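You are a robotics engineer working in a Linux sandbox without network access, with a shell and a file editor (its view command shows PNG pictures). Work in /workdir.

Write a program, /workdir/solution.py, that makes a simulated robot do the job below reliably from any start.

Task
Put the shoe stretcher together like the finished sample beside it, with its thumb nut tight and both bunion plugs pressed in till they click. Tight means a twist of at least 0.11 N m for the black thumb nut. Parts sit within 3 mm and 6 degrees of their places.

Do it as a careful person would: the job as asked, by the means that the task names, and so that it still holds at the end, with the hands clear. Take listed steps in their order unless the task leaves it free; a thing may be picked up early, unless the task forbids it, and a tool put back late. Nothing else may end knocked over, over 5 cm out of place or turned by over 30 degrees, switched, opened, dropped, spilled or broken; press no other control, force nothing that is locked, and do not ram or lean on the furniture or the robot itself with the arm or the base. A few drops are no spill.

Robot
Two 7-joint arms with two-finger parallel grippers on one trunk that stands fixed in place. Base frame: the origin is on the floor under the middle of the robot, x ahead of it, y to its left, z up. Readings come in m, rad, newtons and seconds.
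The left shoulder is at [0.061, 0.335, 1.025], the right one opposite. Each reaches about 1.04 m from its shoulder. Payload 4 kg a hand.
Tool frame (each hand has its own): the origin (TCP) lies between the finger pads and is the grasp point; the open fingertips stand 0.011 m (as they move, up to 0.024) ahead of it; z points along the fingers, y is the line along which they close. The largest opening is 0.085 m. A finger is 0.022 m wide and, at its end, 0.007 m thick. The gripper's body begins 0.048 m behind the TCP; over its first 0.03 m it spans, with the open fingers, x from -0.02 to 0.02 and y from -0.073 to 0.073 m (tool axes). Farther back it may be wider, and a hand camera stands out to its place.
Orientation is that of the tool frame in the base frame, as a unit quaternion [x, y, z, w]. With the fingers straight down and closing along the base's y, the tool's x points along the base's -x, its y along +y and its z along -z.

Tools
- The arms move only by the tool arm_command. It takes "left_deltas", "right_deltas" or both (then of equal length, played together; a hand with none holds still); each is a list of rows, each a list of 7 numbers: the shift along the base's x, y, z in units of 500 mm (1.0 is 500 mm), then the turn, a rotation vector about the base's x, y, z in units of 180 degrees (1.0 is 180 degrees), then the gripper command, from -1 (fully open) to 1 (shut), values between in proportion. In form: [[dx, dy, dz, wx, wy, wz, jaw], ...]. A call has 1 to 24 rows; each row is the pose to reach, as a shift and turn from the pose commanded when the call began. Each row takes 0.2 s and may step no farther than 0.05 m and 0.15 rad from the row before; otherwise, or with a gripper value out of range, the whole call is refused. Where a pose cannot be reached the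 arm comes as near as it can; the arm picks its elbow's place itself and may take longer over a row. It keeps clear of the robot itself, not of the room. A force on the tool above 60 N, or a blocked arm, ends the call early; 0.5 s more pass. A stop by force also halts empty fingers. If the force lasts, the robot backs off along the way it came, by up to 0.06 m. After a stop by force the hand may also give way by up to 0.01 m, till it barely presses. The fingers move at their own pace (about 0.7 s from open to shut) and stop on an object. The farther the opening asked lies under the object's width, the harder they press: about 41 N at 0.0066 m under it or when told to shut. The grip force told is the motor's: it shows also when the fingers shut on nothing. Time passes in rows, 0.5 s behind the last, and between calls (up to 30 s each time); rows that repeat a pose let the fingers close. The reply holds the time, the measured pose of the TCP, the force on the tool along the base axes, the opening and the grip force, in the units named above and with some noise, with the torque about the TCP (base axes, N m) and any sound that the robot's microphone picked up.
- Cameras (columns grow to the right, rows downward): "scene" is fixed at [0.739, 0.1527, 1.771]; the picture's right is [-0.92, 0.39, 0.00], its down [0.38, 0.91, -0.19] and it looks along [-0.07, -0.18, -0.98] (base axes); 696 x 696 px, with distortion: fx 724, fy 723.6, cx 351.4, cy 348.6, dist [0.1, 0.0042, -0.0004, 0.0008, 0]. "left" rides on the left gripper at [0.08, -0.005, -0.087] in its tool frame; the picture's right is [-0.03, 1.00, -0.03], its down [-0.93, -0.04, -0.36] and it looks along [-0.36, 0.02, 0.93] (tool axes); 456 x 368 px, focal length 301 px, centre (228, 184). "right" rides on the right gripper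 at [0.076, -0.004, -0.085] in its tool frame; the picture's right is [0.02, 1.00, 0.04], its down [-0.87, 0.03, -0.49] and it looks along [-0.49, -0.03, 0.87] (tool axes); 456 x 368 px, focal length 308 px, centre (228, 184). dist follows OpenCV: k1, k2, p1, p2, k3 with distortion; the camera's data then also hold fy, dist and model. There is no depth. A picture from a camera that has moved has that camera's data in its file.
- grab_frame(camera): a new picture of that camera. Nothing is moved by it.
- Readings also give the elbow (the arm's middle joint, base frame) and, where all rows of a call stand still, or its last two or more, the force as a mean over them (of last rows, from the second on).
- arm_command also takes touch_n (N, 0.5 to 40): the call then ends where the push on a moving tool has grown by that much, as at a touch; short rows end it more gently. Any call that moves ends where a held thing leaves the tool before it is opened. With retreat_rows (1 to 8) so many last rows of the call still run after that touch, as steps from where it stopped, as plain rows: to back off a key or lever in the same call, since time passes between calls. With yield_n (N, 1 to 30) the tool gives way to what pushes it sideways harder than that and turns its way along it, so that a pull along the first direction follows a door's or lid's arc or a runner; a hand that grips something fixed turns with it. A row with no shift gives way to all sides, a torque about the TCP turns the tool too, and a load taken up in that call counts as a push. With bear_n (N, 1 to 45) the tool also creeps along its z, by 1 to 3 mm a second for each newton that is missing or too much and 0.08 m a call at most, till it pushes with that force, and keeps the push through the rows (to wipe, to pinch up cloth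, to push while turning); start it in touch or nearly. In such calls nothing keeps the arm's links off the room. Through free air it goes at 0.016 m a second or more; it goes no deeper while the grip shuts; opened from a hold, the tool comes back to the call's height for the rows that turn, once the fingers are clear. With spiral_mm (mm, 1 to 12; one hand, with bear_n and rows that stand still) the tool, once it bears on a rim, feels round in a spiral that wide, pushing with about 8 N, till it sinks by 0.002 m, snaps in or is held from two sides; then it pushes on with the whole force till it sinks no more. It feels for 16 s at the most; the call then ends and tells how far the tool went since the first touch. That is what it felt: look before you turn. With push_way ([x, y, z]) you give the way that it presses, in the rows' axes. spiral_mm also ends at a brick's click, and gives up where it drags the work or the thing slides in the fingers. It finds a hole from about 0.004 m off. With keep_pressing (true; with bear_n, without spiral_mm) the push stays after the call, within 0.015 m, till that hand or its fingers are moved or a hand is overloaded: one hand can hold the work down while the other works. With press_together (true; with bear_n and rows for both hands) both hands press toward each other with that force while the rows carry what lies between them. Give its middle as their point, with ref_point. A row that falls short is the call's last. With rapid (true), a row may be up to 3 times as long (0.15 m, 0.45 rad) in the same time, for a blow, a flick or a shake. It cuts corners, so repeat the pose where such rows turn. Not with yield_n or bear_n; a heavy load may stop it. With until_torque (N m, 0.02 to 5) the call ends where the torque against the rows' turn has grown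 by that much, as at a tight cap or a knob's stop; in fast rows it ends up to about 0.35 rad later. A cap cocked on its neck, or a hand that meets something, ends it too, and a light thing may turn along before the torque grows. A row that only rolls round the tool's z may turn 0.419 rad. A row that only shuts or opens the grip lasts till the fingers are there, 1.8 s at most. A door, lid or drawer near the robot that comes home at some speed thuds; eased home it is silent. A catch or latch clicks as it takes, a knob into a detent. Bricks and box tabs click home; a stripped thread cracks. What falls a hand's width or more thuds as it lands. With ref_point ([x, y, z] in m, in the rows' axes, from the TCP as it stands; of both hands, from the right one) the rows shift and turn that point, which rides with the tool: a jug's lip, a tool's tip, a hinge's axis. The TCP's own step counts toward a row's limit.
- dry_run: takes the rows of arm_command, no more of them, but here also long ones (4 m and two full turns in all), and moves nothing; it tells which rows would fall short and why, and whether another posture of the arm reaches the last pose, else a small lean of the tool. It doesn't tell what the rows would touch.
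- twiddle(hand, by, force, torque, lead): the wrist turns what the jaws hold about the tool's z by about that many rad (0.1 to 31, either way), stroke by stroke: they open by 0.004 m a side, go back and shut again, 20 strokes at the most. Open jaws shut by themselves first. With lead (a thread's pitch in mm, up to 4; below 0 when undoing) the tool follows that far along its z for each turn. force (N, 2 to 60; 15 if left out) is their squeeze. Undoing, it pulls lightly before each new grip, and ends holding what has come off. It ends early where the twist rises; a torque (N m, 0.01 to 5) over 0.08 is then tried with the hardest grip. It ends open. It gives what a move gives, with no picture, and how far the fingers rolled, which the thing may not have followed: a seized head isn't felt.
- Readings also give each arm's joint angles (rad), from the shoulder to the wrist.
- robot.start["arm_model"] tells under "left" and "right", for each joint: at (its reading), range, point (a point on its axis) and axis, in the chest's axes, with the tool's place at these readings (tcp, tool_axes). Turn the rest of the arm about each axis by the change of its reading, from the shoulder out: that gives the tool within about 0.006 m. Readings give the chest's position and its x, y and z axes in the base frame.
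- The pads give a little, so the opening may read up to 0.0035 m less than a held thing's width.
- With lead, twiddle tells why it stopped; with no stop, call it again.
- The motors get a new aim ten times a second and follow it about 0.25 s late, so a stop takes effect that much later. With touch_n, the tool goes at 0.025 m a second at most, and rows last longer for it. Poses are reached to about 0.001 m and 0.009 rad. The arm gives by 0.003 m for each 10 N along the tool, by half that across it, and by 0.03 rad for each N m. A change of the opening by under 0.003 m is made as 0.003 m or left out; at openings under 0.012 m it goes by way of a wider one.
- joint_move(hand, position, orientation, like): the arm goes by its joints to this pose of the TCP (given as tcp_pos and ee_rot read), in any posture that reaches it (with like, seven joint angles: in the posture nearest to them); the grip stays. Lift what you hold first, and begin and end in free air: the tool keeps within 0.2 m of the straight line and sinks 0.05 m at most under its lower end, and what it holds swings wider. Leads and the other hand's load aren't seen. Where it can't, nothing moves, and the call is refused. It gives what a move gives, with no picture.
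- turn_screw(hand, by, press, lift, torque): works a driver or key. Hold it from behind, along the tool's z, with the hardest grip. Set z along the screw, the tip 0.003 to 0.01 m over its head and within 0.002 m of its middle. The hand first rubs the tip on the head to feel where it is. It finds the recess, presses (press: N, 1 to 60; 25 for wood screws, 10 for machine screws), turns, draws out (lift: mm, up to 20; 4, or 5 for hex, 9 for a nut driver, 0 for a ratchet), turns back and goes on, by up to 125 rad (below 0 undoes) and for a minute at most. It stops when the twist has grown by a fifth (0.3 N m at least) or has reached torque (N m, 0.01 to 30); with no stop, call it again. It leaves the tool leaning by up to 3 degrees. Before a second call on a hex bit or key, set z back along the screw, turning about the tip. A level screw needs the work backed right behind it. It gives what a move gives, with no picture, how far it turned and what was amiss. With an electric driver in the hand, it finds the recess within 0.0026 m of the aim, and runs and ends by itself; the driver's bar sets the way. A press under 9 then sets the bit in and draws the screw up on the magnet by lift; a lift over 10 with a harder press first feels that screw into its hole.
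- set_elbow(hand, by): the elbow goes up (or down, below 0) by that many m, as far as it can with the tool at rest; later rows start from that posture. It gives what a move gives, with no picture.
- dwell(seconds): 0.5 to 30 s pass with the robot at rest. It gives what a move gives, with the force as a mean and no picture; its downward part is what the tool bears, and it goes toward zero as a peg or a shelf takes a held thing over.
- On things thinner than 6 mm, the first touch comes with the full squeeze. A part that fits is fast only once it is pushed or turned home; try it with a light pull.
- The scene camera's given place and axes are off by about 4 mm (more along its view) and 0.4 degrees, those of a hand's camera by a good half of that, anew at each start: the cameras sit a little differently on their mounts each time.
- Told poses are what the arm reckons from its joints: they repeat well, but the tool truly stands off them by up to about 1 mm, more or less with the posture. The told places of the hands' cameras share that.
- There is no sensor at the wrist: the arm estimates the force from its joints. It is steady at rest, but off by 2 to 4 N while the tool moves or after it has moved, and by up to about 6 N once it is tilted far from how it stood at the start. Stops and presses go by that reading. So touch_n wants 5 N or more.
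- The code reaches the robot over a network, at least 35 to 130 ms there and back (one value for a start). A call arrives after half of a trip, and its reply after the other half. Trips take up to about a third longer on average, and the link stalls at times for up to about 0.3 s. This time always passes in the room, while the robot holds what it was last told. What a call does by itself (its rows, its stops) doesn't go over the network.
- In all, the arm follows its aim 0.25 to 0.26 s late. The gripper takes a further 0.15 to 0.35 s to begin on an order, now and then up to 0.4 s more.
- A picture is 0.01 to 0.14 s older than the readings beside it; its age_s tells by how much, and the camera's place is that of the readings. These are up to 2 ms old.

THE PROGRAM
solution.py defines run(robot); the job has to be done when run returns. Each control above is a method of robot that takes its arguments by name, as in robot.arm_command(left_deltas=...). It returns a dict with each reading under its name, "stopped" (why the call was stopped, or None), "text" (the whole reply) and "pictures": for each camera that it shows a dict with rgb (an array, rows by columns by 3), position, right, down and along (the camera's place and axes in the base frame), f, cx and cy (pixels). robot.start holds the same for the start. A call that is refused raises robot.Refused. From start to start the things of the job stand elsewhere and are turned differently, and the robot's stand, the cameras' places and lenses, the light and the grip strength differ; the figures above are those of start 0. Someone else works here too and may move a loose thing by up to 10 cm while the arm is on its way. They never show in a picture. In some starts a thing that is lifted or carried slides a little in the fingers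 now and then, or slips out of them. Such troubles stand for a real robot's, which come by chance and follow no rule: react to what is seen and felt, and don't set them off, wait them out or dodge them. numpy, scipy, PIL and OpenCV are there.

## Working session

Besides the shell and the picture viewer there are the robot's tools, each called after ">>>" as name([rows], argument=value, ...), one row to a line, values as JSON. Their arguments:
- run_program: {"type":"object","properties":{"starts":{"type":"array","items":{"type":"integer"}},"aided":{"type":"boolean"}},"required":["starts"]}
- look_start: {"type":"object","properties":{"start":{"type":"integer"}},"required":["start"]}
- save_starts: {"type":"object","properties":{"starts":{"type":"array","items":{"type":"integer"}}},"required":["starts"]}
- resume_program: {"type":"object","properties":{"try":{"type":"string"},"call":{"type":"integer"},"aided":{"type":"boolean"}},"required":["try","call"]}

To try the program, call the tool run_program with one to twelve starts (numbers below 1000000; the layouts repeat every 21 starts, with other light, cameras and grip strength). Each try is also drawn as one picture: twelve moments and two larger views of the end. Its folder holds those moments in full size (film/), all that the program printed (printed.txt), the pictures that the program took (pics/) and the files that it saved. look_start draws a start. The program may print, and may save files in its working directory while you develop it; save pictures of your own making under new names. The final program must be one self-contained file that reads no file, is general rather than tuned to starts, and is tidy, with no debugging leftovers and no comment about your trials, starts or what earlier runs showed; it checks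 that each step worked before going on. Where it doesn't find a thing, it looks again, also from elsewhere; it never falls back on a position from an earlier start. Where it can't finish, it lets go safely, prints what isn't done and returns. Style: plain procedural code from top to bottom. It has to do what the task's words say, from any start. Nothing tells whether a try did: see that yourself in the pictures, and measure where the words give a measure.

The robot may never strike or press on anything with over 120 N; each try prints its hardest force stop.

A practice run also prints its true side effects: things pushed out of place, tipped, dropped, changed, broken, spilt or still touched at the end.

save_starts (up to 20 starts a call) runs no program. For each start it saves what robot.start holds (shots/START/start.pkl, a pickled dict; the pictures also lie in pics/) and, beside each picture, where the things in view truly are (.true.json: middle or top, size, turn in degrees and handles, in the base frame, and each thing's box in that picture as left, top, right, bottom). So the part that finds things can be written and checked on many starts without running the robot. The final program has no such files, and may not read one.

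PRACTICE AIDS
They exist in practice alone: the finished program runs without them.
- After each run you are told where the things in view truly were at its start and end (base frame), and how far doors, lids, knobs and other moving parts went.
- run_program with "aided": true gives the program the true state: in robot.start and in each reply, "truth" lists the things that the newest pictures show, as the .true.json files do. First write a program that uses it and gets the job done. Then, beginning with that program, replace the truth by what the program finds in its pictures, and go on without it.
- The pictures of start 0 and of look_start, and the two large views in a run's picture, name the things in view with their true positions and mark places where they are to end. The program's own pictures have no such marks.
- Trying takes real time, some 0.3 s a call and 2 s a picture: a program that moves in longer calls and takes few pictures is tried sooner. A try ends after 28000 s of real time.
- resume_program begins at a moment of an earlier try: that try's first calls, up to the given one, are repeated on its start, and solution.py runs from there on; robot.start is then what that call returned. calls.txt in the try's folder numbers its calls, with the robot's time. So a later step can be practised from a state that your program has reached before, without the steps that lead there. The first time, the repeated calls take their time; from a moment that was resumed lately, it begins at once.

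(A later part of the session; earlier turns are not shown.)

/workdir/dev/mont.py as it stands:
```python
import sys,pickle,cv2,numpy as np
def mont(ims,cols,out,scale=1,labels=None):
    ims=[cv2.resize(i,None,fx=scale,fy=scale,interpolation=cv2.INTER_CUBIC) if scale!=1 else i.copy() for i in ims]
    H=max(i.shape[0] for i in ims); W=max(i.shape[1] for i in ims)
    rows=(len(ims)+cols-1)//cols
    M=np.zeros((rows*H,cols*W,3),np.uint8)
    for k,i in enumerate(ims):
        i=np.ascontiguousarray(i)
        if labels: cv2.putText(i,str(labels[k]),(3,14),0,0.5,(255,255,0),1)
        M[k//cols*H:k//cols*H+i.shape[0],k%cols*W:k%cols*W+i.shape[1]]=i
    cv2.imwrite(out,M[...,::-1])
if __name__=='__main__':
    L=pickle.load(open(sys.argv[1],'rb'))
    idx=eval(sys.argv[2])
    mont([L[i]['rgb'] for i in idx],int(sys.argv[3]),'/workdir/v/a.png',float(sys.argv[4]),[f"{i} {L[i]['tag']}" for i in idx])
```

```bash
cd /workdir; cat src/60_look.py; cat dev/common.py dev/hook.py dev/trace.py dev/m.py; cat dev/s.sh dev/l.sh mk.sh
```

```text
# ---------------------------------------------------------------- looking at things

ROUGH_HEIGHT = 0.73     # a table's height, as a first guess for the board's
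PARKED_JOINTS = [-1.1, 0.8, -1.6, 1.9, 0.7, 1.5, 2.4]
# How well a thing has to show from afar and from close by. Bright steel and the black nut show few of their edges.
LEAST_MERIT = {SAMPLE: 0.38, SPINDLE: 0.35, NUT: 0.45, **dict.fromkeys(TOES, 0.62), **dict.fromkeys(PLUGS, 0.33)}
LEAST_SHARE = {SPINDLE: 0.42, NUT: 0.44, HEEL: 0.56, BRIDGE: 0.56, **dict.fromkeys(TOES, 0.68), **dict.fromkeys(PLUGS, 0.62)}


def park(hand):
    """Takes the hand out of the work and out of the scene camera's way."""
    goal = shift(0.38, 0.45 * SIDE[hand], 0.98) @ DOWN
    if apart(tool(hand), goal) > 0.02:
        try:
            travel(hand, goal) if BOARD in PLACE else move(hand, goal)
        except Trouble:
            play(hand, line_to(hand, shift(z=np.clip(0.95 - tool(hand)[2, 3], 0, 0.2)) @ tool(hand), 0.02))
    if apart(tool(hand), goal) > 0.02 or np.abs(reading(hand, 'joint angles') - PARKED_JOINTS).max() > 1.2:
        call('joint_move', hand=hand, position=goal[:3, 3].tolist(), orientation=[0, 1, 0, 0], like=PARKED_JOINTS)


def free_way_for(hand):
    park('left' if hand == 'right' else 'right')


def nearer_hand(point):
    """Gives the hand that is nearer to the point, open and with the other one out of its way."""
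    hand = min(SIDE, key=lambda hand: norm(point - shoulder(hand)) + 0.15 * norm(point - tool(hand)[:3, 3]))
    free_way_for(hand)
    open_wide(hand)
    return hand


def open_wide(hand):
    if STATE['opening'][hand] < FULL_OPENING:
        now = tool(hand)
        rise = safe_levels(hand, [now], make_relief(), FULL_OPENING)[0] - now[2, 3]
        if rise > 0:
            move(hand, shift(z=rise) @ now, 0.015)
        grip(hand, FULL_OPENING)


def vantage(hand, point, distance, views=()):
    """A pose in which the hand's camera faces the point, from another side than in the views so far."""
    mount = STATE['mount'][hand]
    aim = put(mount, unit([0, -0.15, 1]) * distance)
    poses = np.array([shift(*point) @ turn(z=yaw) @ DOWN @ turn(y=pitch) @ shift(*-aim)
                      for yaw in np.arange(18) * PI / 9 for pitch in (-0.45, -0.1, 0.3, 0.6, 0.9)])
    eyes = (poses @ mount)[:, :3, 3]
    costs = strain(hand, poses) + [0.2 * norm(rotvec(T @ inv(tool(hand)))) for T in poses]
    costs += 40 * np.maximum(safe_levels(hand, poses, make_relief()) - poses[:, 2, 3], 0)
    for view in views:
        costs += 2 * np.exp(-2 * np.sum((unit(eyes - point) - unit(view['T'][:3, 3] - point)) ** 2, 1))
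    if not np.isfinite(costs.min()):
        raise Trouble('the place is out of sight')
    return poses[costs.argmin()]


def views_round(hand, pose, spread):
    """Views from both sides of a pose and, last, from the pose itself or from as near over it as is safe."""
    views = []
    nearer = np.sign(pose[:3, 1] @ (tool(hand) - pose)[:3, 3] + 1e-9)
    for side in (nearer, -nearer, 0):
        if side == 0 or np.isfinite(strain(hand, shift(z=0.02) @ pose @ shift(y=side * spread), 1.04)):
            travel(hand, pose @ shift(y=side * spread))
            views.append(look(hand))
    return views


def scene_view():
    picture = call('grab_frame', camera='scene')['pictures']['scene']
    return make_view(picture, STATE['scene error'] @ told_camera(picture))


def besides(*names):
    """The shapes of what else stands on the board."""
    return shapes_of(set(PLACE) - {BOARD, *names})


def lookalikes(name):
    """The shapes in whose place that thing is not sought. A plug may stand on the holder, a fallen part lie on the spindle."""
    spared = [name] + [HOLDER] * (name in PLUGS)
    if name not in STATE['tumbled'] or SPINDLE not in PLACE:
        return besides(*spared)
    return besides(SPINDLE, *spared) + [piece for part in STATE['built'] if MATERIALS[part] == MATERIALS[name]
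                                        for piece in moved(SHAPE[part], PLACE[SPINDLE] @ seat(part))]


def covered(views, shape):
    return [dict(view, cover=view['cover'] + shape) for view in views]


def in_sight(view, name, T):
    return in_picture(view, project(view, put(T, corners(name)))).mean()


def forget_moved(view):
    """Drops the places at which the view no longer shows the thing."""
    for name in set(PLACE) - {BOARD, *PLUGS}:
        T, share, *_ = fit(covered([view], besides(name)), SHAPE[name], PLACE[name], [3 * MM, 3 * MM, 0, 0, 0, 0.03], (3, 2, 1, 1))
        if in_sight(view, name, T) > 0.6 and (share < 0.45 or apart(T, PLACE[name]) > 8 * MM):
            STATE['last seen'][name] = PLACE.pop(name)


def note_missing(view):
    """Looks in the view for every thing whose place is not known; first for the sample, whose parts look like the loose ones."""
    for name in MATERIALS:
        if name in PLACE or name in STATE['built'] or name not in (SAMPLE, SPINDLE) and SAMPLE not in PLACE:
            continue
        for merit, T in search(view, name, lookalikes(name)):
            fresh = all(norm(middle(name, T)[:2] - point[:2]) > 0.015 for point in STATE['not at'].get(name, []))
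            anyhow = name in STATE['tumbled'] and on_board(middle(name, T)[None], -0.03)
            if merit > (0.25 if anyhow else LEAST_MERIT.get(name, 0.5)) and fresh and name not in PLACE:
                PLACE[name] = T
                STATE['measured'].discard(name)


def find(*wanted):
    """Brings the things' places up to date, and searches the table with the hands' cameras for wanted ones."""
    for hand in SIDE:
        park(hand)
    view = scene_view()
    forget_moved(view)
    note_missing(view)
    spots = list(put(PLACE[BOARD], [(x, y, 0) for y in (0.07, -0.12) for x in (-0.2, -0.33, 0, 0.17, 0.33)]))
    spots.sort(key=lambda spot: bool(in_picture(view, project(view, spot), 90)))
    spots[:0] = [middle(name, STATE['last seen'][name]) for name in wanted if name not in PLACE and name in STATE['last seen']]
    for spot in spots:
        missing = [name for name in wanted if name not in PLACE]
        if not missing:
            return
        hand = nearer_hand(spot)
        travel(hand, vantage(hand, spot, 0.26 if set(missing) <= set(PLUGS) else 0.36))
        note_missing(look(hand))
    STATE['not at'].clear()


def measure(views, name, starts):
    """The pose of a thing by close views, the share of its edges that they bear out, and the factor on its size."""
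    views, lean = covered(views, besides(name)), 0 if name == SPINDLE else 0.15
    T, share, growth = best_fit(views, SHAPE[name], starts, [5 * MM] * 3 + [lean, lean, 0.15], (8, 5, 3, 2, 1.5, 1, 1),
                                growth=STATE['size doubt'])
    if lean and tilt(T) < 0.05:
        level = pose_change(shift(*middle(name, T)), np.r_[0, 0, 0, between(T[:3, 2], UP), 0]) @ T
        T, share, *_ = fit(views, SHAPE[name], level, [3 * MM] * 3 + [0, 0, 0.05], (1.5, 1, 1))
    return T, share, growth


def turned_in_place(name, T, ways):
    return [shift(*(middle(name, T) - middle(name, way))) @ way for way in turn(z=heading(T)) @ np.array(ways)]


def other_ways(name, T):
    """Poses in which a small thing would take up the same room."""
    return [T] if name in TOES or name == SPINDLE else [T] + turned_in_place(name, T, ways_to_lie(name))


def nudged(name, T):
    """Poses a little off T, from which a fit may find a better match. A block that has tumbled is also rolled."""
    step = np.r_[[2.5 * MM] * 3, 0, 0, 5 * MM / np.ptp(corners(name), axis=0).max(), 0]
    poses = [pose_change(shift(*middle(name, T)), sign * step * np.eye(7)[axis]) @ T for axis in (0, 1, 2, 5) for sign in (1, -1)]
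    return poses + [T @ turn(x=roll) for roll in (0.25, -0.25, 0.5, -0.5, 0.75, -0.75) if name in BLOCKS and tilt(T) > 0.3]


def tumbled_ways(view, name, T):
    """The likeliest poses of a fallen thing that shows in the view about where it would at T."""
    point = on_level(view['T'][:3, 3], middle(name, T), PLACE[BOARD][2, 3] + 0.025)
    starts = turned_in_place(name, shift(*(point - middle(name, T))) @ T, ways_to_tumble(name))
    found = [fit([view], SHAPE[name], start, [0.012] * 3 + [0.3] * 3, (10, 7, 5, 3, 2, 1.5), shift(*point)) for start in starts]
    return [result[0] for result in sorted(found, key=lambda result: -result[3])[:12]]


def inspect(name):
    """Measures a thing, and what lies round it, from close by. Gives the views."""
    point = middle(name, PLACE[name])
    hand = nearer_hand(point)
    views = views_round(hand, vantage(hand, point, 0.15 + 0.3 * np.ptp(corners(name), axis=0).max()), 0.045)
    T, share, _ = measure(views, name, other_ways(name, PLACE[name]))
    if share < 0.8:
        rough = [pose for _, pose in search(views[-1], name, lookalikes(name)) if norm(middle(name, pose) - point) < 0.13][:2]
        T, share, _ = measure(views, name, [T] + [way for pose in rough for way in other_ways(name, pose)])
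        if share < min(LEAST_SHARE[name] + 0.15, 0.75) and name in SEAT:
            T, share, _ = measure(views, name, [T] + [way for pose in rough for way in tumbled_ways(views[-1], name, pose)])
    for _ in range(4):
        before = share
        T, share, _ = measure(views, name, other_ways(name, T) + nudged(name, T))
        if share < before + 0.03:
            break
    points = put(T, bulk(name))
    afloat = np.min(points[:, 2] - heights_under(make_relief([name]), 0, points)) > 0.014
    if share < LEAST_SHARE[name] or afloat and share < 0.75:
        STATE['last seen'][name] = PLACE.pop(name)
        STATE['not at'].setdefault(name, []).append(point)
        raise Trouble(f'the {name} is not where it seemed to be')
    if name in PLUGS or name == NUT:
        T = shift(*T[:3, 3]) @ turn(z=np.arctan2(T[1, 2], T[0, 2])) @ turn(y=tilt(T))
    PLACE[name] = T
    STATE['measured'].add(name)
    for other in set(PLACE) - {name, SPINDLE, *PLUGS}:
        if other == BOARD or in_sight(views[-1], other, PLACE[other]) > 0.4:
            T, share, *_ = fit(covered(views, besides(other)), SHAPE[other], PLACE[other],
                               [3 * MM, 3 * MM, 0, 0, 0, 0.003 if other == BOARD else 0.05])
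            if share > 0.6:
                PLACE[other] = T
    return views


def size_up():
    """Finds the board and all on it, the cameras' true places, the board's height and the parts' size."""
    STATE.update({'size doubt': 0.025, 'scene error': np.eye(4)})
    PLACE.clear()
    make_shapes(1.0)
    for hand in SIDE:
        park(hand)
        calibrate(hand)
    PLACE[BOARD] = find_board(scene_view(), ROUGH_HEIGHT)
    find(SPINDLE)
    need(SPINDLE)
    views = inspect(SPINDLE)
    for _ in range(3):
        PLACE[SPINDLE], _, growth = measure(views, SPINDLE, [PLACE[SPINDLE]])
        make_shapes(STATE['size'] * growth)
    STATE['size doubt'] = 0.0
    spindle = PLACE[SPINDLE]
    for hand in SIDE:
        park(hand)
    view = scene_view()
    PLACE.clear()
    PLACE[BOARD] = find_board(view, spindle[2, 3])
    starts = [shift(x, y) @ spindle for x, y in itertools.product((-0.01, 0, 0.01), repeat=2)]
    seen, share, _ = best_fit([view], SHAPE[SPINDLE], starts, [0.01, 0.01, 0, 0, 0, 0.004])
    if share < LEAST_SHARE[SPINDLE]:
        raise Trouble('the spindle has been moved')
    STATE['scene error'] = spindle @ inv(seen)
    PLACE.update({BOARD: STATE['scene error'] @ PLACE[BOARD], SPINDLE: spindle})
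    find(SAMPLE)
    need(SAMPLE)
    find(*MATERIALS)


def need(*names):
    for name in names:
        if name not in PLACE:
            STATE['tumbled'].add(name)
            raise Trouble(f'the {name} is nowhere to be seen')


def fit_spindle(views, part, start, leeway):
    """The spindle's pose as it counts for that part. The toe blocks have play on their pins, so a plug goes by its own one."""
    if part not in PLUGS:
        return fit(views, SHAPE[SPINDLE], start, leeway, (8, 5, 3, 2, 1.5, 1, 1))[:2]
    own, other = list(TOES)[::1 if part == PLUGS[0] else -1]
    T, share, *_ = fit(covered(views, moved(SHAPE[other], start @ seat(other))), SHAPE[own], start @ seat(own),
                       np.maximum(leeway, [0, 0, 0, 0, 0, 0.02]), (5, 3, 2, 1.5, 1, 1))
    return T @ inv(seat(own)), share


def sight_spindle(views, part):
    """Brings the spindle's place up to date from close views; a single view does not tell its height."""
    views, starts = covered(views, besides(SPINDLE)), [PLACE[SPINDLE]]
    leeway = [3 * MM, 3 * MM, 1.5 * MM, 0, 0, 0.03] if views[1:] else [2 * MM, 2 * MM, 0, 0, 0, 0.005]
    if views[1:]:
        starts += [PLACE[SPINDLE] @ shift(x, y) for x, y in itertools.product((-2.5 * MM, 2.5 * MM), repeat=2)]
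    T, share = max((fit_spindle(views, part, start, leeway) for start in starts), key=lambda found: found[1])
    if share < LEAST_SHARE[SPINDLE] - 0.05:
        STATE['last seen'][SPINDLE] = PLACE.pop(SPINDLE)
        raise Trouble('the spindle has been moved')
    PLACE[SPINDLE] = T


def off_seat(name):
    """Looks from three sides at a part that was put on the spindle, and gives its pose as seen from its seat."""
    set_built([part for part in STATE['built'] if part != name])
    PLACE.setdefault(name, PLACE[SPINDLE] @ seat(name))
    point, views = middle(name, PLACE[name]), []
    hand = nearer_hand(point)
    for _ in range(3):
        travel(hand, vantage(hand, point, 0.135 + 0.4 * np.ptp(corners(name), axis=0).max(), views))
        views.append(look(hand))
    sight_spindle(views, name)
    for view in views:
        seen = fit_spindle(covered([view], besides(SPINDLE)), name, PLACE[SPINDLE], [0.5 * MM] * 3 + [0] * 3)[0]
        view['T'] = PLACE[SPINDLE] @ inv(seen) @ view['T']
    home = PLACE[SPINDLE] @ seat(name)
    shape = SHAPE[name][:1] if name in PLUGS else SHAPE[name]
    yaws = (0, 0.3, -0.3) if name == BRIDGE else (0,)
    starts = [shift(z=z * MM) @ home @ turn(z=yaw) for z in np.linspace(0, MEETS[name], 4) for yaw in yaws]
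    PLACE[name], share, _ = best_fit(covered(views, besides(name)), shape, starts, [3 * MM] * 3 + [0.1] * 3)
    if share < LEAST_SHARE[name]:
        askew = turned_in_place(name, shift(z=MEETS[name] * MM) @ home, [T for T in ways_to_tumble(name) if tilt(T) < 1.1])
        PLACE[name], share, _ = measure(views, name, [PLACE[name]] + askew)
    if share < LEAST_SHARE[name] - 0.04:
        STATE['last seen'][name] = PLACE.pop(name)
        STATE['tumbled'].add(name)
        raise Trouble(f'the {name} is not on the spindle')
    return inv(home) @ PLACE[name]


import sys,json,pickle,time,glob; sys.path[:0]=['/workdir/dev']
exec(''.join(open(f).read() for f in sorted(glob.glob('/workdir/src/*.py')))+open('/workdir/dev/hook.py').read())
print=builtins.print
from mont import mont
def shot(s):
    st=pickle.load(open(f'/workdir/shots/{s}/start.pkl','rb')); T={}
    for c in ('scene','left','right'):
        for t in json.load(open(f'/workdir/shots/{s}/pics/000_{c}.true.json'))['things']: T[(t['name'],tuple(t['centre']))]=t
    return st,list(T.values())
from PIL import Image
def load_state(run, n=None):
    f = sorted(glob.glob(f'/workdir/runs/{run}/state*.pkl'))[0] if n is None else f'/workdir/runs/{run}/state{n:04d}.pkl'
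    S, P, H = pickle.load(open(f, 'rb')); STATE.update({'tumbled':set(),**S}); PLACE.clear(); HELD.clear(); HELD.update(H)
    make_shapes(S['size']); set_built(S['built']); PLACE.update(P)
def pic(run, n, width=0.085):
    f = glob.glob(f'/workdir/runs/{run}/pics/{n:03d}_*.png')[0]; hand = f[:-4].split('_')[-1]
    p = {k: np.array(v) if isinstance(v, list) else v for k, v in json.load(open(f[:-4] + '.json')).items()}; p['rgb'] = np.array(Image.open(f).convert('RGB'))
    if hand == 'scene': return make_view(p, STATE['scene error'] @ told_camera(p))
    T = told_camera(p) @ inv(STATE['told mount'][hand]); fingers = moved(finger_shape(width) + knuckle_shape(width), T)
    return dict(make_view(p, T @ STATE['mount'][hand]), tool=T, fingers=fingers, cover=fingers)
import re
def pics_between(run, a, b):
    grabs = [int(l.split()[0]) for l in open(f'/workdir/runs/{run}/calls.txt') if 'grab_frame' in l]
    files = [int(f.split('/')[-1].split('_')[0]) for f in glob.glob(f'/workdir/runs/{run}/pics/*.png')]
    return [f for c, f in zip(grabs, sorted(n for n in files if n)) if a < c <= b]
def state_before(run, c):
    load_state(run, max(n for n in (int(f[-8:-4]) for f in glob.glob(f'/workdir/runs/{run}/state*.pkl')) if n <= c))

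# ================= dev hooks
import pickle, time, os
np.set_printoptions(precision=4, suppress=True, linewidth=220)
DEV = dict(n=0, truth={}, log=[], calls=0)
import builtins
def print(*a, **k):
    with open('dev.txt', 'a') as f: builtins.print(*a, file=f)
TRUTH_OFF = {'long toe block': ('long toe block', shift(5.0e-3, -9.95e-3)), 'short toe block': ('short toe block', shift(9.27e-3, 9.97e-3)),
             'spindle': ('stretcher spindle', shift(61.7e-3)), 'heel block': ('heel block', shift()), 'bridge plate': ('brass bridge plate', shift()),
             'thumb nut': ('black thumb nut', shift())}
def truth_pose(name, truth, k=0):
    if 'plug' in name:
        t = [t for t in truth if 'plug' in t['name']][k]
        return shift(*t['centre']) @ turn(z=np.radians(t['yaw'])) @ turn(x=np.radians(t['tilt'])) @ shift(z=-3.1e-3)
    n, off = TRUTH_OFF[name]
    t = [t for t in truth if t['name'] == n][0]
    return shift(*t['centre'][:2], t['foot_top_z'][0]) @ turn(z=np.radians(t['yaw'])) @ off
def show(T):
    return f'{np.round(T[:3, 3] * 1000, 1)} r{np.round(np.degrees(rotvec(T)), 1)}'
def overlay(view, items, z=2):
    im = cv2.resize(view['rgb'], None, fx=z, fy=z, interpolation=cv2.INTER_CUBIC)
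    for shape, T in items:
        m = match_edges(view, shape, T, 1)
        if m:
            for u, off, w in zip(project(view, m[0]), m[2], m[3]):
                cv2.circle(im, tuple(int(v) for v in np.round(((u + .5) * z - .5) * 8)), 7, (0, 255, 255) if abs(off) < 1 and w > 0.3 else (255, 0, 0), -1, cv2.LINE_AA, 3)
    return im
def dump(view, items, tag):
    DEV['n'] += 1
    cv2.imwrite(f'o{DEV["n"]:03d}_{tag.replace(" ", "_")}.jpg', overlay(view, items)[..., ::-1])
_call = call
def call(control, **a):
    r = _call(control, **a)
    DEV['calls'] += 1
    if r.get('truth'): DEV['truth'] = r['truth']
    opts = {k: v for k, v in a.items() if 'deltas' not in k}
    if control != 'grab_frame' and (opts or r['stopped'] or 'sound' in r['text'] or 'heard' in r['text']):
        h = a.get('hand') or [k for k in a if 'deltas' in k][0][:-7] if control != 'dwell' else 'right'
        extra = [l for l in r['text'].split('\n') if not l.startswith(('left', 'right', 'chest', 'clock'))]
        print(f'   #{DEV["calls"]} t={r.get("clock")} {control} {opts} {h} {show(tool(h))} F{reading(h, "ft_force")} M{reading(h, "ft_torque")} w{reading(h, "gripper_width")}', [e[:260] for e in extra])
    return r

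# ================= tracing
import traceback
DEV.update(depth=0, fits=[], t0=time.time())
def brief(a):
    if isinstance(a, np.ndarray) and a.shape == (4, 4): return show(a)
    if isinstance(a, (str, bool, np.bool_, int)) or a is None: return str(a)
    if isinstance(a, (float, np.floating)): return f'{a:.4g}'
    if isinstance(a, tuple): return '(' + ', '.join(brief(x) for x in a[:4]) + ')'
    if isinstance(a, dict) and 'width' in a: return f"G<{show(a['T'])} c{a['cost']:.1f} o{a.get('opening', 0) * 1000:.0f}>"
    return '.'
_fit = fit
def fit(views, shape, start, *a, **k):
    r = _fit(views, shape, start, *a, **k); DEV['fits'].append((views, shape, start, r)); del DEV['fits'][:-400]
    return r
def truth_note(name, T):
    try:
        Ts = [truth_pose(name, DEV['truth'], k) for k in range(sum('plug' in t['name'] for t in DEV['truth']) if name in PLUGS else 1)]
        X = min(Ts, key=lambda X: apart(X, T)); return ' vs truth ' + str(np.round((middle(name, T) - middle(name, X)) * 1000, 1))
    except Exception: return ''
def traced(fn, quiet=False):
    f = globals()[fn]
    def g(*a, **k):
        head = ' ' * DEV['depth'] + f'{fn}({", ".join(x for x in map(brief, a) if x != ".")})'
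        if not quiet: print(f'{head} #{DEV["calls"]} t={STATE.get("readings", {}).get("clock")} real={time.time() - DEV["t0"]:.0f}')
        DEV['depth'] += 1; DEV['fits'] = []; before = dict(PLACE); held = dict(HELD)
        if fn in ('fit_part', 'tighten_nut'):
            pickle.dump(({k: v for k, v in STATE.items() if k not in ('robot', 'readings')}, PLACE, HELD), open(f'state{DEV["calls"]:04d}.pkl', 'wb'))
        r = 'RAISED'
        try:
            r = f(*a, **k); return r
        finally:
            DEV['depth'] -= 1; fits = DEV['fits']; note = ''
            if fn in ('measure', 'off_seat', 'check_hold', 'sight_spindle', 'take') and fits:
                if fn == 'off_seat': fits = fits[-4:] if a[0] != BRIDGE else fits[-12:]
                views, shape, start, (T, share, gr, _) = fits[0] if fn == 'take' else max(fits, key=lambda x: x[3][3])
                if fn == 'check_hold': views, shape, start, (_, share, gr, _) = fits[0]; T = views[0]['tool'] @ HELD[a[0]][1]
                note = f' share {share:.2f} moved {show(inv(start) @ T)}' + truth_note(SPINDLE if fn == 'sight_spindle' else HELD[a[0]][0] if fn == 'check_hold' else [x for x in a if isinstance(x, str)][-1], T)
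                DEV['n'] += 1; note += f' o{DEV["n"]:03d}'
                cv2.imwrite(f'o{DEV["n"]:03d}_{fn}.jpg', np.hstack([overlay(v, [(shape, T)]) for v in (views if fn in ('off_seat',) else views[-1:])])[..., ::-1], [1, 80])
            if fn in ('find', 'forget_moved', 'note_missing'):
                note = ''.join(f' -{n}' for n in before if n not in PLACE) + ''.join(f' +{n} {np.round(PLACE[n][:2, 3] * 1000)}' for n in PLACE if n not in before and fn != 'find')
            if note or r is not None: print(f'{head if quiet else " " * DEV["depth"] + fn} -> {brief(r)}{note}')
    globals()[fn] = g
for fn in 'size_up fit_part tighten_nut inspect take put_on lay_down slide_spindle press_home straighten off_seat clear_hands'.split(): traced(fn)
for fn in 'measure check_hold sight_spindle forget_moved note_missing plan_slide plan_stopover press try_twist'.split(): traced(fn, True)
_lower = lower
def lower(hand, goal, force):
    f0 = reading(hand, 'ft_force'); r = _lower(hand, goal, force)
    print(' ' * DEV['depth'] + f'lower {force}N -> {r} left {np.round((tool(hand) - goal)[:3, 3] * 1000, 1)} dF {np.round(reading(hand, "ft_force") - f0, 1)} #{DEV["calls"]}')
    return r
_aim = aim
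def aim(hand, *a):
    g = _aim(hand, *a); print('   miss', np.round(PLACE[SPINDLE][:3, :3].T @ ((tool(hand) - g) @ HELD[hand][1])[:3, 3] / MM, 1)); return g
_follow = follow
def follow(hand, poses):
    try: return _follow(hand, poses)
    except Trouble:
        print('  FOLLOW', hand, 'at', show(tool(hand)), np.round(posture(hand, tool(hand)), 2), 'goal', show(poses[-1]), np.round(posture(hand, poses[-1]), 2), reading(hand, 'joint angles')); raise
def call(control, **a):
    r = _call(control, **a); DEV['calls'] += 1
    if r.get('truth'): DEV['truth'] = r['truth']
    if control in ('twiddle', 'joint_move') or 'heard' in r['text'] or (r.get('stopped') and 'touch_n' not in a):
        h = a.get('hand') or ('left' if 'left_deltas' in a else 'right')
        print(f'   #{DEV["calls"]} {control} {h} {show(tool(h))} F{reading(h, "ft_force")} M{reading(h, "ft_torque")} q{reading(h, "joint angles")}', [l[:150] for l in r['text'].split('\n') if not l.startswith(('left', 'right', 'chest', 'clock'))])
    if control == 'arm_command':
        d = a.get('right_deltas') or a.get('left_deltas')
        if len(d) in (2, 3) and min(abs(d[-1][5] * PI + .03), abs(d[-1][5] * PI + .06)) < .0005: print('   stroke', reading('right', 'ft_torque')[2], reading('left', 'ft_force'))
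    return r
_run = run
def run(robot):
    try: _run(robot)
    except Exception: print(traceback.format_exc())
    print('END calls', DEV['calls'], 'clock', STATE['readings']['clock'], 'real', round(time.time() - DEV['t0']))
    lines = open('dev.txt').read().split('\n')
    builtins.print('\n'.join(l[:110] for l in lines if l.startswith(('Not done', 'The shoe', 'END', 'Traceback')) or l.split(':')[0] in ['survey', 'tightening', *SEAT]))
import sys,cv2,glob,os
sys.path.insert(0,os.path.dirname(__file__))
from mont import mont
fs=[f for a in sys.argv[3:] for f in sorted(glob.glob(a))]
mont([cv2.imread(f)[...,::-1] for f in fs],int(sys.argv[1]),'/workdir/v/a.png',float(sys.argv[2]),[os.path.basename(f)[:-4] for f in fs])
#!/bin/bash
# short story of a run
for d in "$@"; do echo "== $d"; python3 - "$d" <<'P'
import sys,re,glob
d=sorted(glob.glob(f'/workdir/runs/*start{sys.argv[1]}' if sys.argv[1].isdigit() else f'/workdir/runs/{sys.argv[1]}'))[-1]
out='';touched=False
def c(s): return re.sub(r'(?<![\d.])-?0\.(?=[\s\]])','0',re.sub(r'\s+',' ',s)).replace('[ ','[').replace(' ]',']').replace('0.','.').replace(' toe block','').replace(' block','').replace(' plate','')
for l in open(d+'/dev.txt'):
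    s=l.strip()
    if re.match(r'(fit_part|tighten_nut|check_work)\(',s): out+='\n'+c(re.sub(r' t=.*','',s)).replace('fit_part','')
    elif s.startswith('take(') : out+=' take:'+s[5]
    elif re.match(r'(lay_down|slide_spindle|press_home|straighten|put_on)\(',s): out+=' '+s.split('(')[0]
    elif s.startswith('lower'): touched=s.startswith(('lower 7','lower 12'))
    elif s.startswith('miss') and touched: out+=' m'+re.sub(r'\s+',' ',s[5:]).replace('[ ','['); touched=False
    elif s.startswith('off_seat ->'): out+=' OFF'+re.sub(r'\s+',' ',s[11:].split('moved')[0]).replace('[ ','[').replace('share ','s')
    elif s.startswith(('press(','try_twist(')): out+=' '+s.split('(')[0]+'='+s.split()[-1]
    elif s.startswith('#') and re.search('thud|crack|hardest|stopped in',s): out+=' !'+s.split()[0]+str(re.findall(r'heard: \w+|hardest.*? N|stopped in[^;]*',s))
    elif not l.startswith(' ') and not re.match(r'\w+(\(| ->)',s): out+=' <<'+s[:90]+'>>'
print(out)
P
done
#!/bin/bash
# l.sh RUN_START [from-pattern] [lines] [width]
d=$(ls -d /workdir/runs/*start$1 | tail -1); sed -n "/${2:-.}/,\$p" $d/dev.txt | head -${3:-1000} | sed 's/-> None //; s/\([^ ]\)  */\1 /g; s/\[ /[/g; s/ \]/]/g; s/\([^0-9]\)0\.\([0-9]\)/\1.\2/g; s/-*0\. /0 /g; s/vs truth/T/; s/ toe block//; s/ block//; s/ real=[0-9]*//' | cut -c1-${4:-200}
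#!/bin/bash
# mk.sh            -> final program;  mk.sh FILES -> program with dev files appended
cd /workdir; cat src/*.py "$@" > solution.py; python3 -m py_compile solution.py
```

```bash
cd /workdir; d=runs/028_start147011/pics; python dev/m.py 3 1.2 $d/439_right.png $d/448_right.png $d/451_right.png $d/455_right.png $d/480_right.png $d/725_right.png; cp v/a.png v/b.png; python dev/m.py 2 1 $d/441_scene.png $d/710_scene.png
```

```text
(no output)
```

View /workdir/v/b.png

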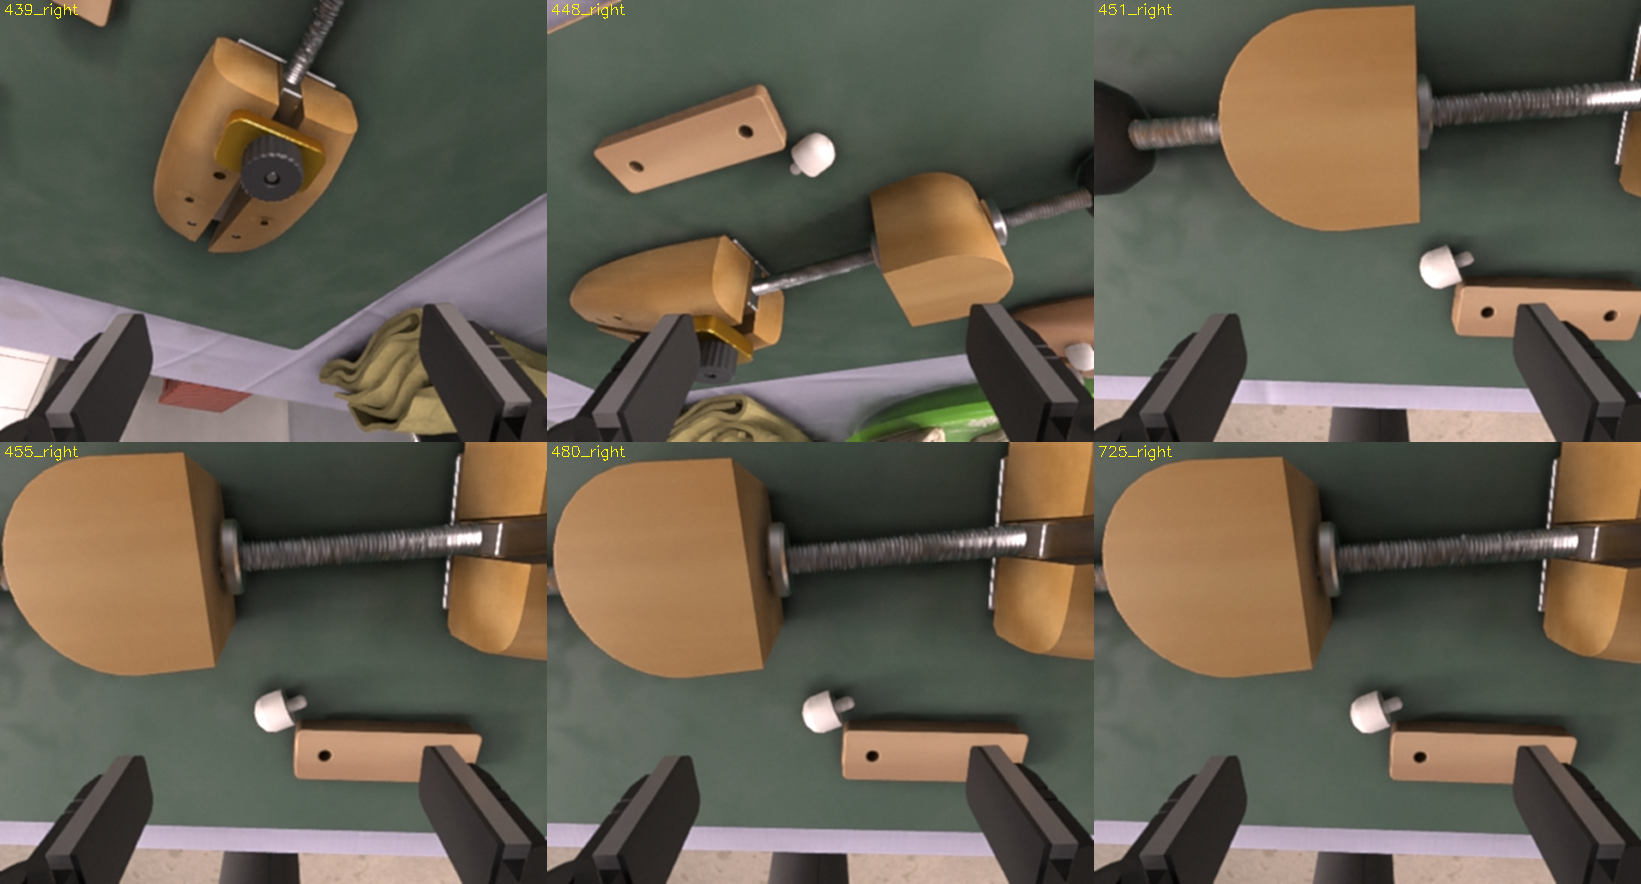

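View /workdir/v/a.png

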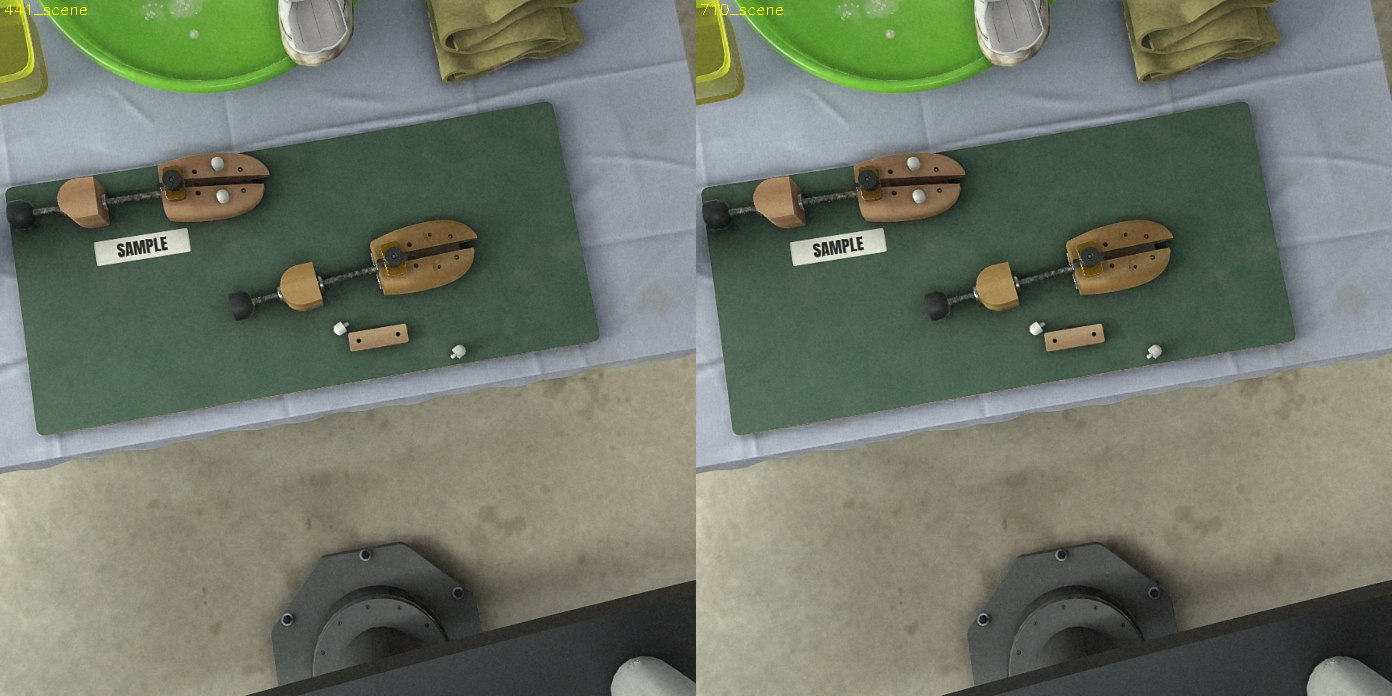

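```bash
cd /workdir; cp solution.py final_v1.py.bak; cp -r src src_v1; ./mk.sh dev/hook.py dev/trace.py; grep -n "HOLDER" src/*.py
```

```text
src/20_shapes.py:11:BOARD, HOLDER, SAMPLE, LABEL = 'board', 'holder', 'sample', 'label'
src/20_shapes.py:153:    SHAPE[HOLDER] = [solid(prism(rounded(39, 12.5, 2), 0, 10), size)] + [rim(hole(x, 0, 10, 2.7), size) for x in (-26, 26)]
src/35_find.py:10:             'short toe block': [WOOD], HEEL: [WOOD], HOLDER: [WOOD], BRIDGE: [BRASS], NUT: [BLACK],
src/60_look.py:82:    spared = [name] + [HOLDER] * (name in PLUGS)
```

>>> run_program(starts=[147011])

```text
start 147011: the program ran to its end; ended at 1220 s after 606 calls; force stops 0; side effects: none; picture: runs/029_start147011/film.png
truly, at the start (base frame, m): stretcher spindle middle [0.713, -0.03, 0.769], turned -78.0 degrees; long toe block middle [0.742, -0.344, 0.757], turned -155.0 degrees; short toe block middle [0.608, -0.314, 0.757], turned 105.0 degrees; brass bridge plate middle [0.604, 0.127, 0.74], turned -161.0 degrees; heel block middle [0.719, 0.192, 0.762], turned 166.0 degrees; black thumb nut middle [0.541, -0.008, 0.743], turned 149.0 degrees; white bunion plug middle [0.617, -0.065, 0.744], turned 135.0 degrees; white bunion plug middle [0.533, -0.216, 0.744], turned -28.0 degrees; stretcher work board middle [0.71, -0.036, 0.735], turned -94.0 degrees; finished sample stretcher middle [0.849, 0.154, 0.77], turned -94.0 degrees
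truly, at the end (base frame, m): stretcher spindle middle [0.676, -0.088, 0.769], turned -88.0 degrees; long toe block middle [0.705, -0.204, 0.761], turned -88.0 degrees; short toe block middle [0.654, -0.201, 0.761], turned -89.0 degrees; brass bridge plate middle [0.679, -0.153, 0.786], turned 92.0 degrees; heel block middle [0.674, -0.025, 0.762], turned -88.0 degrees; black thumb nut middle [0.678, -0.152, 0.797], turned -85.0 degrees; white bunion plug middle [0.703, -0.211, 0.772], turned 162.0 degrees; white bunion plug middle [0.657, -0.213, 0.771], turned -142.0 degrees
truly, parts that move: white left trainer tongue turns from 0 (shut) to 150 (open) degrees: 132.3 at the start, 132.3 to 132.3 on the way, 132.3 at the end
The shoe stretcher is put together.
END calls 606 clock 1220.0 real 1385
```

```bash
cd /workdir; dev/s.sh 147011; dev/l.sh 147011 'fit_part(first plug' 50 220; grep -n holder runs/029_start147011/dev.txt | cut -c1-250; sed -n 100,175p src/20_shapes.py
```

```text
== 147011

(long) #16 slide_spindle take:r
(long) #39 take:r put_on m[-0.3 0.4 2. ] OFF [0. 0.3 1.3] r[0.1 -0.5 -0.2] s0.94 
(short) #96 take:r put_on m[-0.3 -0.9 7.5] OFF [0.4 -0.2 -0.3] r[0.2 -0.3 -0.4] s0.95 
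(heel) #150 take:l lay_down
(heel) #176 take:r put_on m[0.1 -1.7 -0.6] OFF [-0.2 -0.1 -0.8] r[0.2 0.3 1.6] s0.79 
(bridge) #235 take:r put_on m[0.1 0.4 0.8] OFF [-0.1 0.1 0.9] r[-0.9 0.6 1.1] s0.71 
(thumb nut) #290 take:r put_on m[-0.7 -0.1 6.5] OFF [0. -0.1 6.1] r[-0.2 -2. 1.2] s0.80 
tighten_nut() #343 OFF [-0.1 -0.3 6.1] r[-0.5 -1.6 -0.3] s0.71  <<The thumb nut stands a twist of 0.34 N m.>> try_twist=True OFF [0.3 -0.1 -0.1] r[-0.7 -2.8 -0.5] s0.72 
(first plug) #398 take:r lay_down
(first plug) #429 take:r put_on m[-0.4 -0. 4.8] OFF [0. 0.1 4.5] r[-0.3 -0.3 -0.3] s0.96  press_home press=True <<The first plug has clicked home.>> OFF [-0.1 0. -0.6] r[0.8 -0. 0.1] s0.96 
(second plug) #518 take:r put_on m[-0.2 -0.1 7.8] OFF [-0. 0. 6.9] r[0.7 -0.3 -0.1] s0.95  press_home press=True <<The second plug has clicked home.>> OFF [0.2 0. -0.5] r[-0.2 0.6 0.1] s0.92  <<The shoe stretcher is put together.>> <<END calls 606 clock 1220.0 real 1385>>
fit_part(first plug) #398 t=893.5
 inspect(first plug) #400 t=902.1
  measure(first plug) -> ([611.9 -70.4 744.] r[-84. 56.7 86.2], .9518, 1) share .95 moved [1.7 7. .4] r[4.5 -1.4 .1] o084
  measure(first plug) -> ([611.9 -70.4 744.] r[-83.5 57. 85.7], .9525, 1) share .95 moved [0 -.9 2.3] r[.6 0 -0.] o085
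 inspect -> .
 plan_stopover(first plug, [611.9 -70.4 744.] r[-83.6 56.9 85.6], [611.9 -70.4 744.] r[-83.6 56.9 85.6]) -> (right, G<[-18.3 0 3.5] r[-76.6 66. -74.8] c2.2 o40>, [606.9 -49.9 745.7] r[-100.8 39.6 103.3])
 take(right, first plug, G<[-18.3 0 3.5] r[-76.6 66. -74.8] c2.2 o40>) #407 t=912.1
  lower 8N -> False left [-.2 .1 -.5] dF [.3 -1.5 .7] #421
 take share .90 moved [-.3 .8 .4] r[.9 0 -0.] o086
 lay_down(right, [606.9 -49.9 745.7] r[-100.8 39.6 103.3]) #424 t=941.8
  lower 6N -> False left [.2 .1 1.7] dF [-2.5 .3 4.8] #427
fit_part -> False
fit_part(first plug) #429 t=951.0
 inspect(first plug) #432 t=957.0
  measure(first plug) -> ([603. -54.1 744.5] r[-102.4 39.8 103.2], .9382, 1) share .94 moved [-.1 6. .3] r[.9 -.3 .4] o087
  measure(first plug) -> ([603. -54.1 744.5] r[-102.3 40.4 103.3], .9369, 1) share .94 moved [2.4 0 0.] r[.2 0 .4] o088
 inspect -> .
 take(right, first plug, G<[18.4 0 17.5] r[0 -109.5 -0.] c1.0 o28>) #440 t=967.8
  lower 8N -> False left [-.2 .1 -.2] dF [.2 -.5 .3] #452
 take share .91 moved [-.4 -.3 -.4] r[-.1 0 -0.] o089
 put_on(right, G<[18.4 0 17.5] r[0 -109.5 -0.] c1.0 o28>, [59.5 22.8 31.2] r[0 0 -15.]) #456 t=992.3
  check_hold(right) share .71 moved [-.2 -.1 .2] r[0 .1 -0.] o090
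  check_hold(right) share .92 moved [-.2 .1 .4] r[0 .1 -0.] o091
  sight_spindle(first plug) share .68 moved [-1.9 2.5 -1.1] r[0 0 -.1] o092
   miss [-.7 -.2 14.1]
  lower 10N -> False left [.3 .4 -.4] dF [-.6 .2 -.2] #469
  check_hold(right) share .87 moved [-.2 0 .4] r[0 .1 -0.] o093
  sight_spindle(first plug) share .64 moved [.1 .3 -0.] r[0 0 .3] o094
   miss [-.4 -.1 11.5]
  lower 12N -> True left [-.4 .7 16.8] dF [.1 -.4 .6] #475
  check_hold(right) share .84 moved [-.2 0 .4] r[0 .1 -0.] o095
  sight_spindle(first plug) share .65 moved [-.2 -.3 -0.] r[0 0 -0.] o096
   miss [-.4 0 4.8]
 off_seat(first plug) #478 t=1019.0
  sight_spindle(first plug) share .81 moved [-.5 -.1 1.] r[0 0 -.2] o097
 off_seat -> [0 .1 4.5] r[-.3 -.3 -.3] share .96 moved [0 .1 -.9] r[-.3 -.3 -.3] o098
 press_home(first plug, [0 .1 4.5] r[-.3 -.3 -.3]) #486 t=1031.6
  sight_spindle(first plug) share .90 moved [-2.6 2. -.2] r[0 0 -.6] o099
   #508 arm_command right [701.8 -211.7 806.1] r[-173.6 -47.3 .5] F[1.9 -2. 17.9] M[.05 .19 .19] q[-.047 1.136 -.656 .899 .616 1.272 .056] ['heard: snap']
  press(right, 48, .01047) -> True
 press_home -> True
The first plug has clicked home.
 off_seat(first plug) #510 t=1067.1
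  sight_spindle(first plug) share .78 moved [.2 .5 0.] r[0 0 .7] o100
 off_seat -> [-.1 0 -.6] r[.8 0 .1] share .96 moved [-.1 0 -5.9] r[.8 0 .1] o101
fit_part -> True
fit_part(second plug) #518 t=1081.0
 inspect(second plug) #521 t=1088.7
  measure(second plug) -> ([540.7 -215.3 738.1] r[2. 2.9 -62.], .6391, 1) share .64 moved [4.5 6. -4.4] r[.2 3.4 .3] o102
  measure(second plug) -> ([538.5 -210.3 743.6] r[50.2 79.7 -49.5], .822, 1) share .82 moved [2.1 .4 .8] r[.3 .3 .3] o103
2: note_missing() -> None +sample [853. 110.] +label [794. 178.] +spindle [733. -86.] +long toe block [ 738. -331.] +short toe block [ 600. -301.] +holder [ 590. -106.] +bridge plate [610. 134.] +thumb nut [547.  -1.] +first plug [624. -61.] +second 
11: note_missing() -> None +sample [846. 102.] +label [788. 171.] +long toe block [ 732. -335.] +short toe block [ 596. -305.] +heel block [720. 191.] +holder [ 585. -113.] +bridge plate [604. 127.] +thumb nut [542.  -9.] +first plug [618. -68.] +sec
def toe_shape(side, length, size):
    """A toe block; its origin lies midway between its two pin holes."""
    stations = -74.4 + TOE_STATIONS * length
    stations[2] = -39.8
    xs = np.sort(np.r_[stations, (stations[1:] + stations[:-1]) / 2])
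    arc = np.linspace(0, PI / 2, 9)
    rings = []
    for x, width in zip(xs, PchipInterpolator(stations, TOE_WIDTHS)(xs)):
        across = np.r_[0, 0.88, 0.965, np.abs(np.cos(arc)) ** 0.455]
        up = np.r_[0, 0, 0.048, 0.12 + 0.88 * np.sin(arc) ** 0.455]
        rings.append(np.c_[np.full(12, x), side * (width * across - 8.63), toe_top(x) * up])
    holes = [hole(x, 0, toe_top(x), 3.07, -0.311) for x in (-28.6, 28.6)] + [hole(1.9, side * 7.65, 27.35, 2.45)]
    return [solid(rings, size)] + [rim(points, size) for points in holes]


def spindle_shape(size):
    """The spindle; its origin lies under the stud."""
    edge = [(-21, 25.5), (28.9, 33.25), (68.8, 31.3), (95.4, 18.9)]
    pieces = [prism(edge + [(x, -y) for x, y in edge[::-1]], 0, 2.7),
              prism([(-21, 4.65), (21.1, 4.65), (21.1, -4.65), (-21, -4.65)], 2.7, 31.3),
              lathe([(2.9, 31.3), (2.9, 62.5), (1.9, 63.5)], 12)]
    pieces += [lathe([(2.5, 2.7), (2.5, 18), (1.3, 21)], 12) + [x, y, 0] for x in (27, 84.2) for y in (14.4, -14.4)]
    turned = [[(3.7, -189.2), (3.7, -21)], [(10.2, -98.8), (10.2, -94.2)], [(10.2, -153.2), (10.2, -148.6)],
              [(7.3, -221.8), (17.6, -215.3), (19.1, -205.5), (17.6, -195.7), (9.6, -189.2)]]
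    pieces += [lathe(profile)[..., [2, 0, 1]] + [0, 0, 19.5] for profile in turned]
    return [solid(rings, size) for rings in pieces]


def seat(name):
    """The place of a part on the spindle."""
    return shift(*np.multiply(SEAT[name], STATE['size'] * MM))


def over_seat(name):
    return (name in SEAT and {name, SPINDLE} <= set(PLACE)
            and norm((PLACE[name] - PLACE[SPINDLE] @ seat(name))[:2, 3]) < 6 * MM)


def make_shapes(size):
    STATE['size'] = size
    for name, (side, length) in TOES.items():
        SHAPE[name] = toe_shape(side, length, size)
    SHAPE[SPINDLE] = spindle_shape(size)
    back = [(3 - 26.8 * np.cos(a), 25.75 * np.sin(a)) for a in np.linspace(-PI / 2, PI / 2, 21)]
    slot = prism([(23.8, 5.2), (23.8, -5.2), (-23.3, -5.2), (-23.3, 5.2)], 0, 23.9).reshape(-1, 3)
    SHAPE[HEEL] = [solid(prism([(23.8, -24.8)] + back + [(23.8, 24.8)], 0, 49.6), size)]
    SHAPE[HEEL] += [rim(slot[face], size) for face in ([0, 4, 5, 1], [2, 6, 7, 3], [0, 1, 2, 3])]
    SHAPE[BRIDGE] = [solid(prism(rounded(12.2, 22, 5.9), 0, 8.4), size), rim(hole(0, 0, 8.4, 3.3), size)]
    SHAPE[NUT] = [solid(lathe([(12, 0), (12, 13)]), size), rim(hole(0, 0, 13, 3.3), size)]
    for name in PLUGS:
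        SHAPE[name] = [solid(lathe([(7.75, 0), (7.75, 8.45), (6.5, 11.1), (3.9, 12.9), (0.8, 13.7)]), size),
                       solid(lathe([(1.4, -7.7), (2.45, -6.5), (2.45, 0)], 12), size)]
    SHAPE[BOARD] = [solid(prism(rounded(371.5, 167, 8), -11.5, 0), size)]
    SHAPE[HOLDER] = [solid(prism(rounded(39, 12.5, 2), 0, 10), size)] + [rim(hole(x, 0, 10, 2.7), size) for x in (-26, 26)]
    SHAPE[LABEL] = [solid(prism(rounded(62.5, 16.5, 0.5), 0, 0.6), size)]
    SHAPE[SAMPLE] = SHAPE[SPINDLE] + [piece for name in SEAT for piece in moved(SHAPE[name], seat(name))]


def set_built(names):
    """From here on these parts count as pieces of the spindle."""
    STATE['built'] = names
    SHAPE[SPINDLE] = spindle_shape(STATE['size']) + [piece for name in names for piece in moved(SHAPE[name], seat(name))]
    for name in names:
        PLACE.pop(name, None)


def tip_lead(width):
    """How far the fingertips stand ahead of the TCP at that opening."""
    return (np.sqrt(57.15 ** 2 - (width / MM / 2 - 5.2) ** 2) - 32.55) * MM


def finger_shape(width):
    """The pads and the plates behind them, in the tool frame."""
    tip, half = tip_lead(width) / MM, width / MM / 2
    outline = [(x, z + tip - 10) for x, z in rounded(10.89, 10, 4.87)[:10]] + [(-10.89, tip - 37.2), (10.89, tip - 37.2)]
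    return [solid(prism(outline, side * (half + near), side * (half + far))[..., [0, 2, 1]], 1)
```

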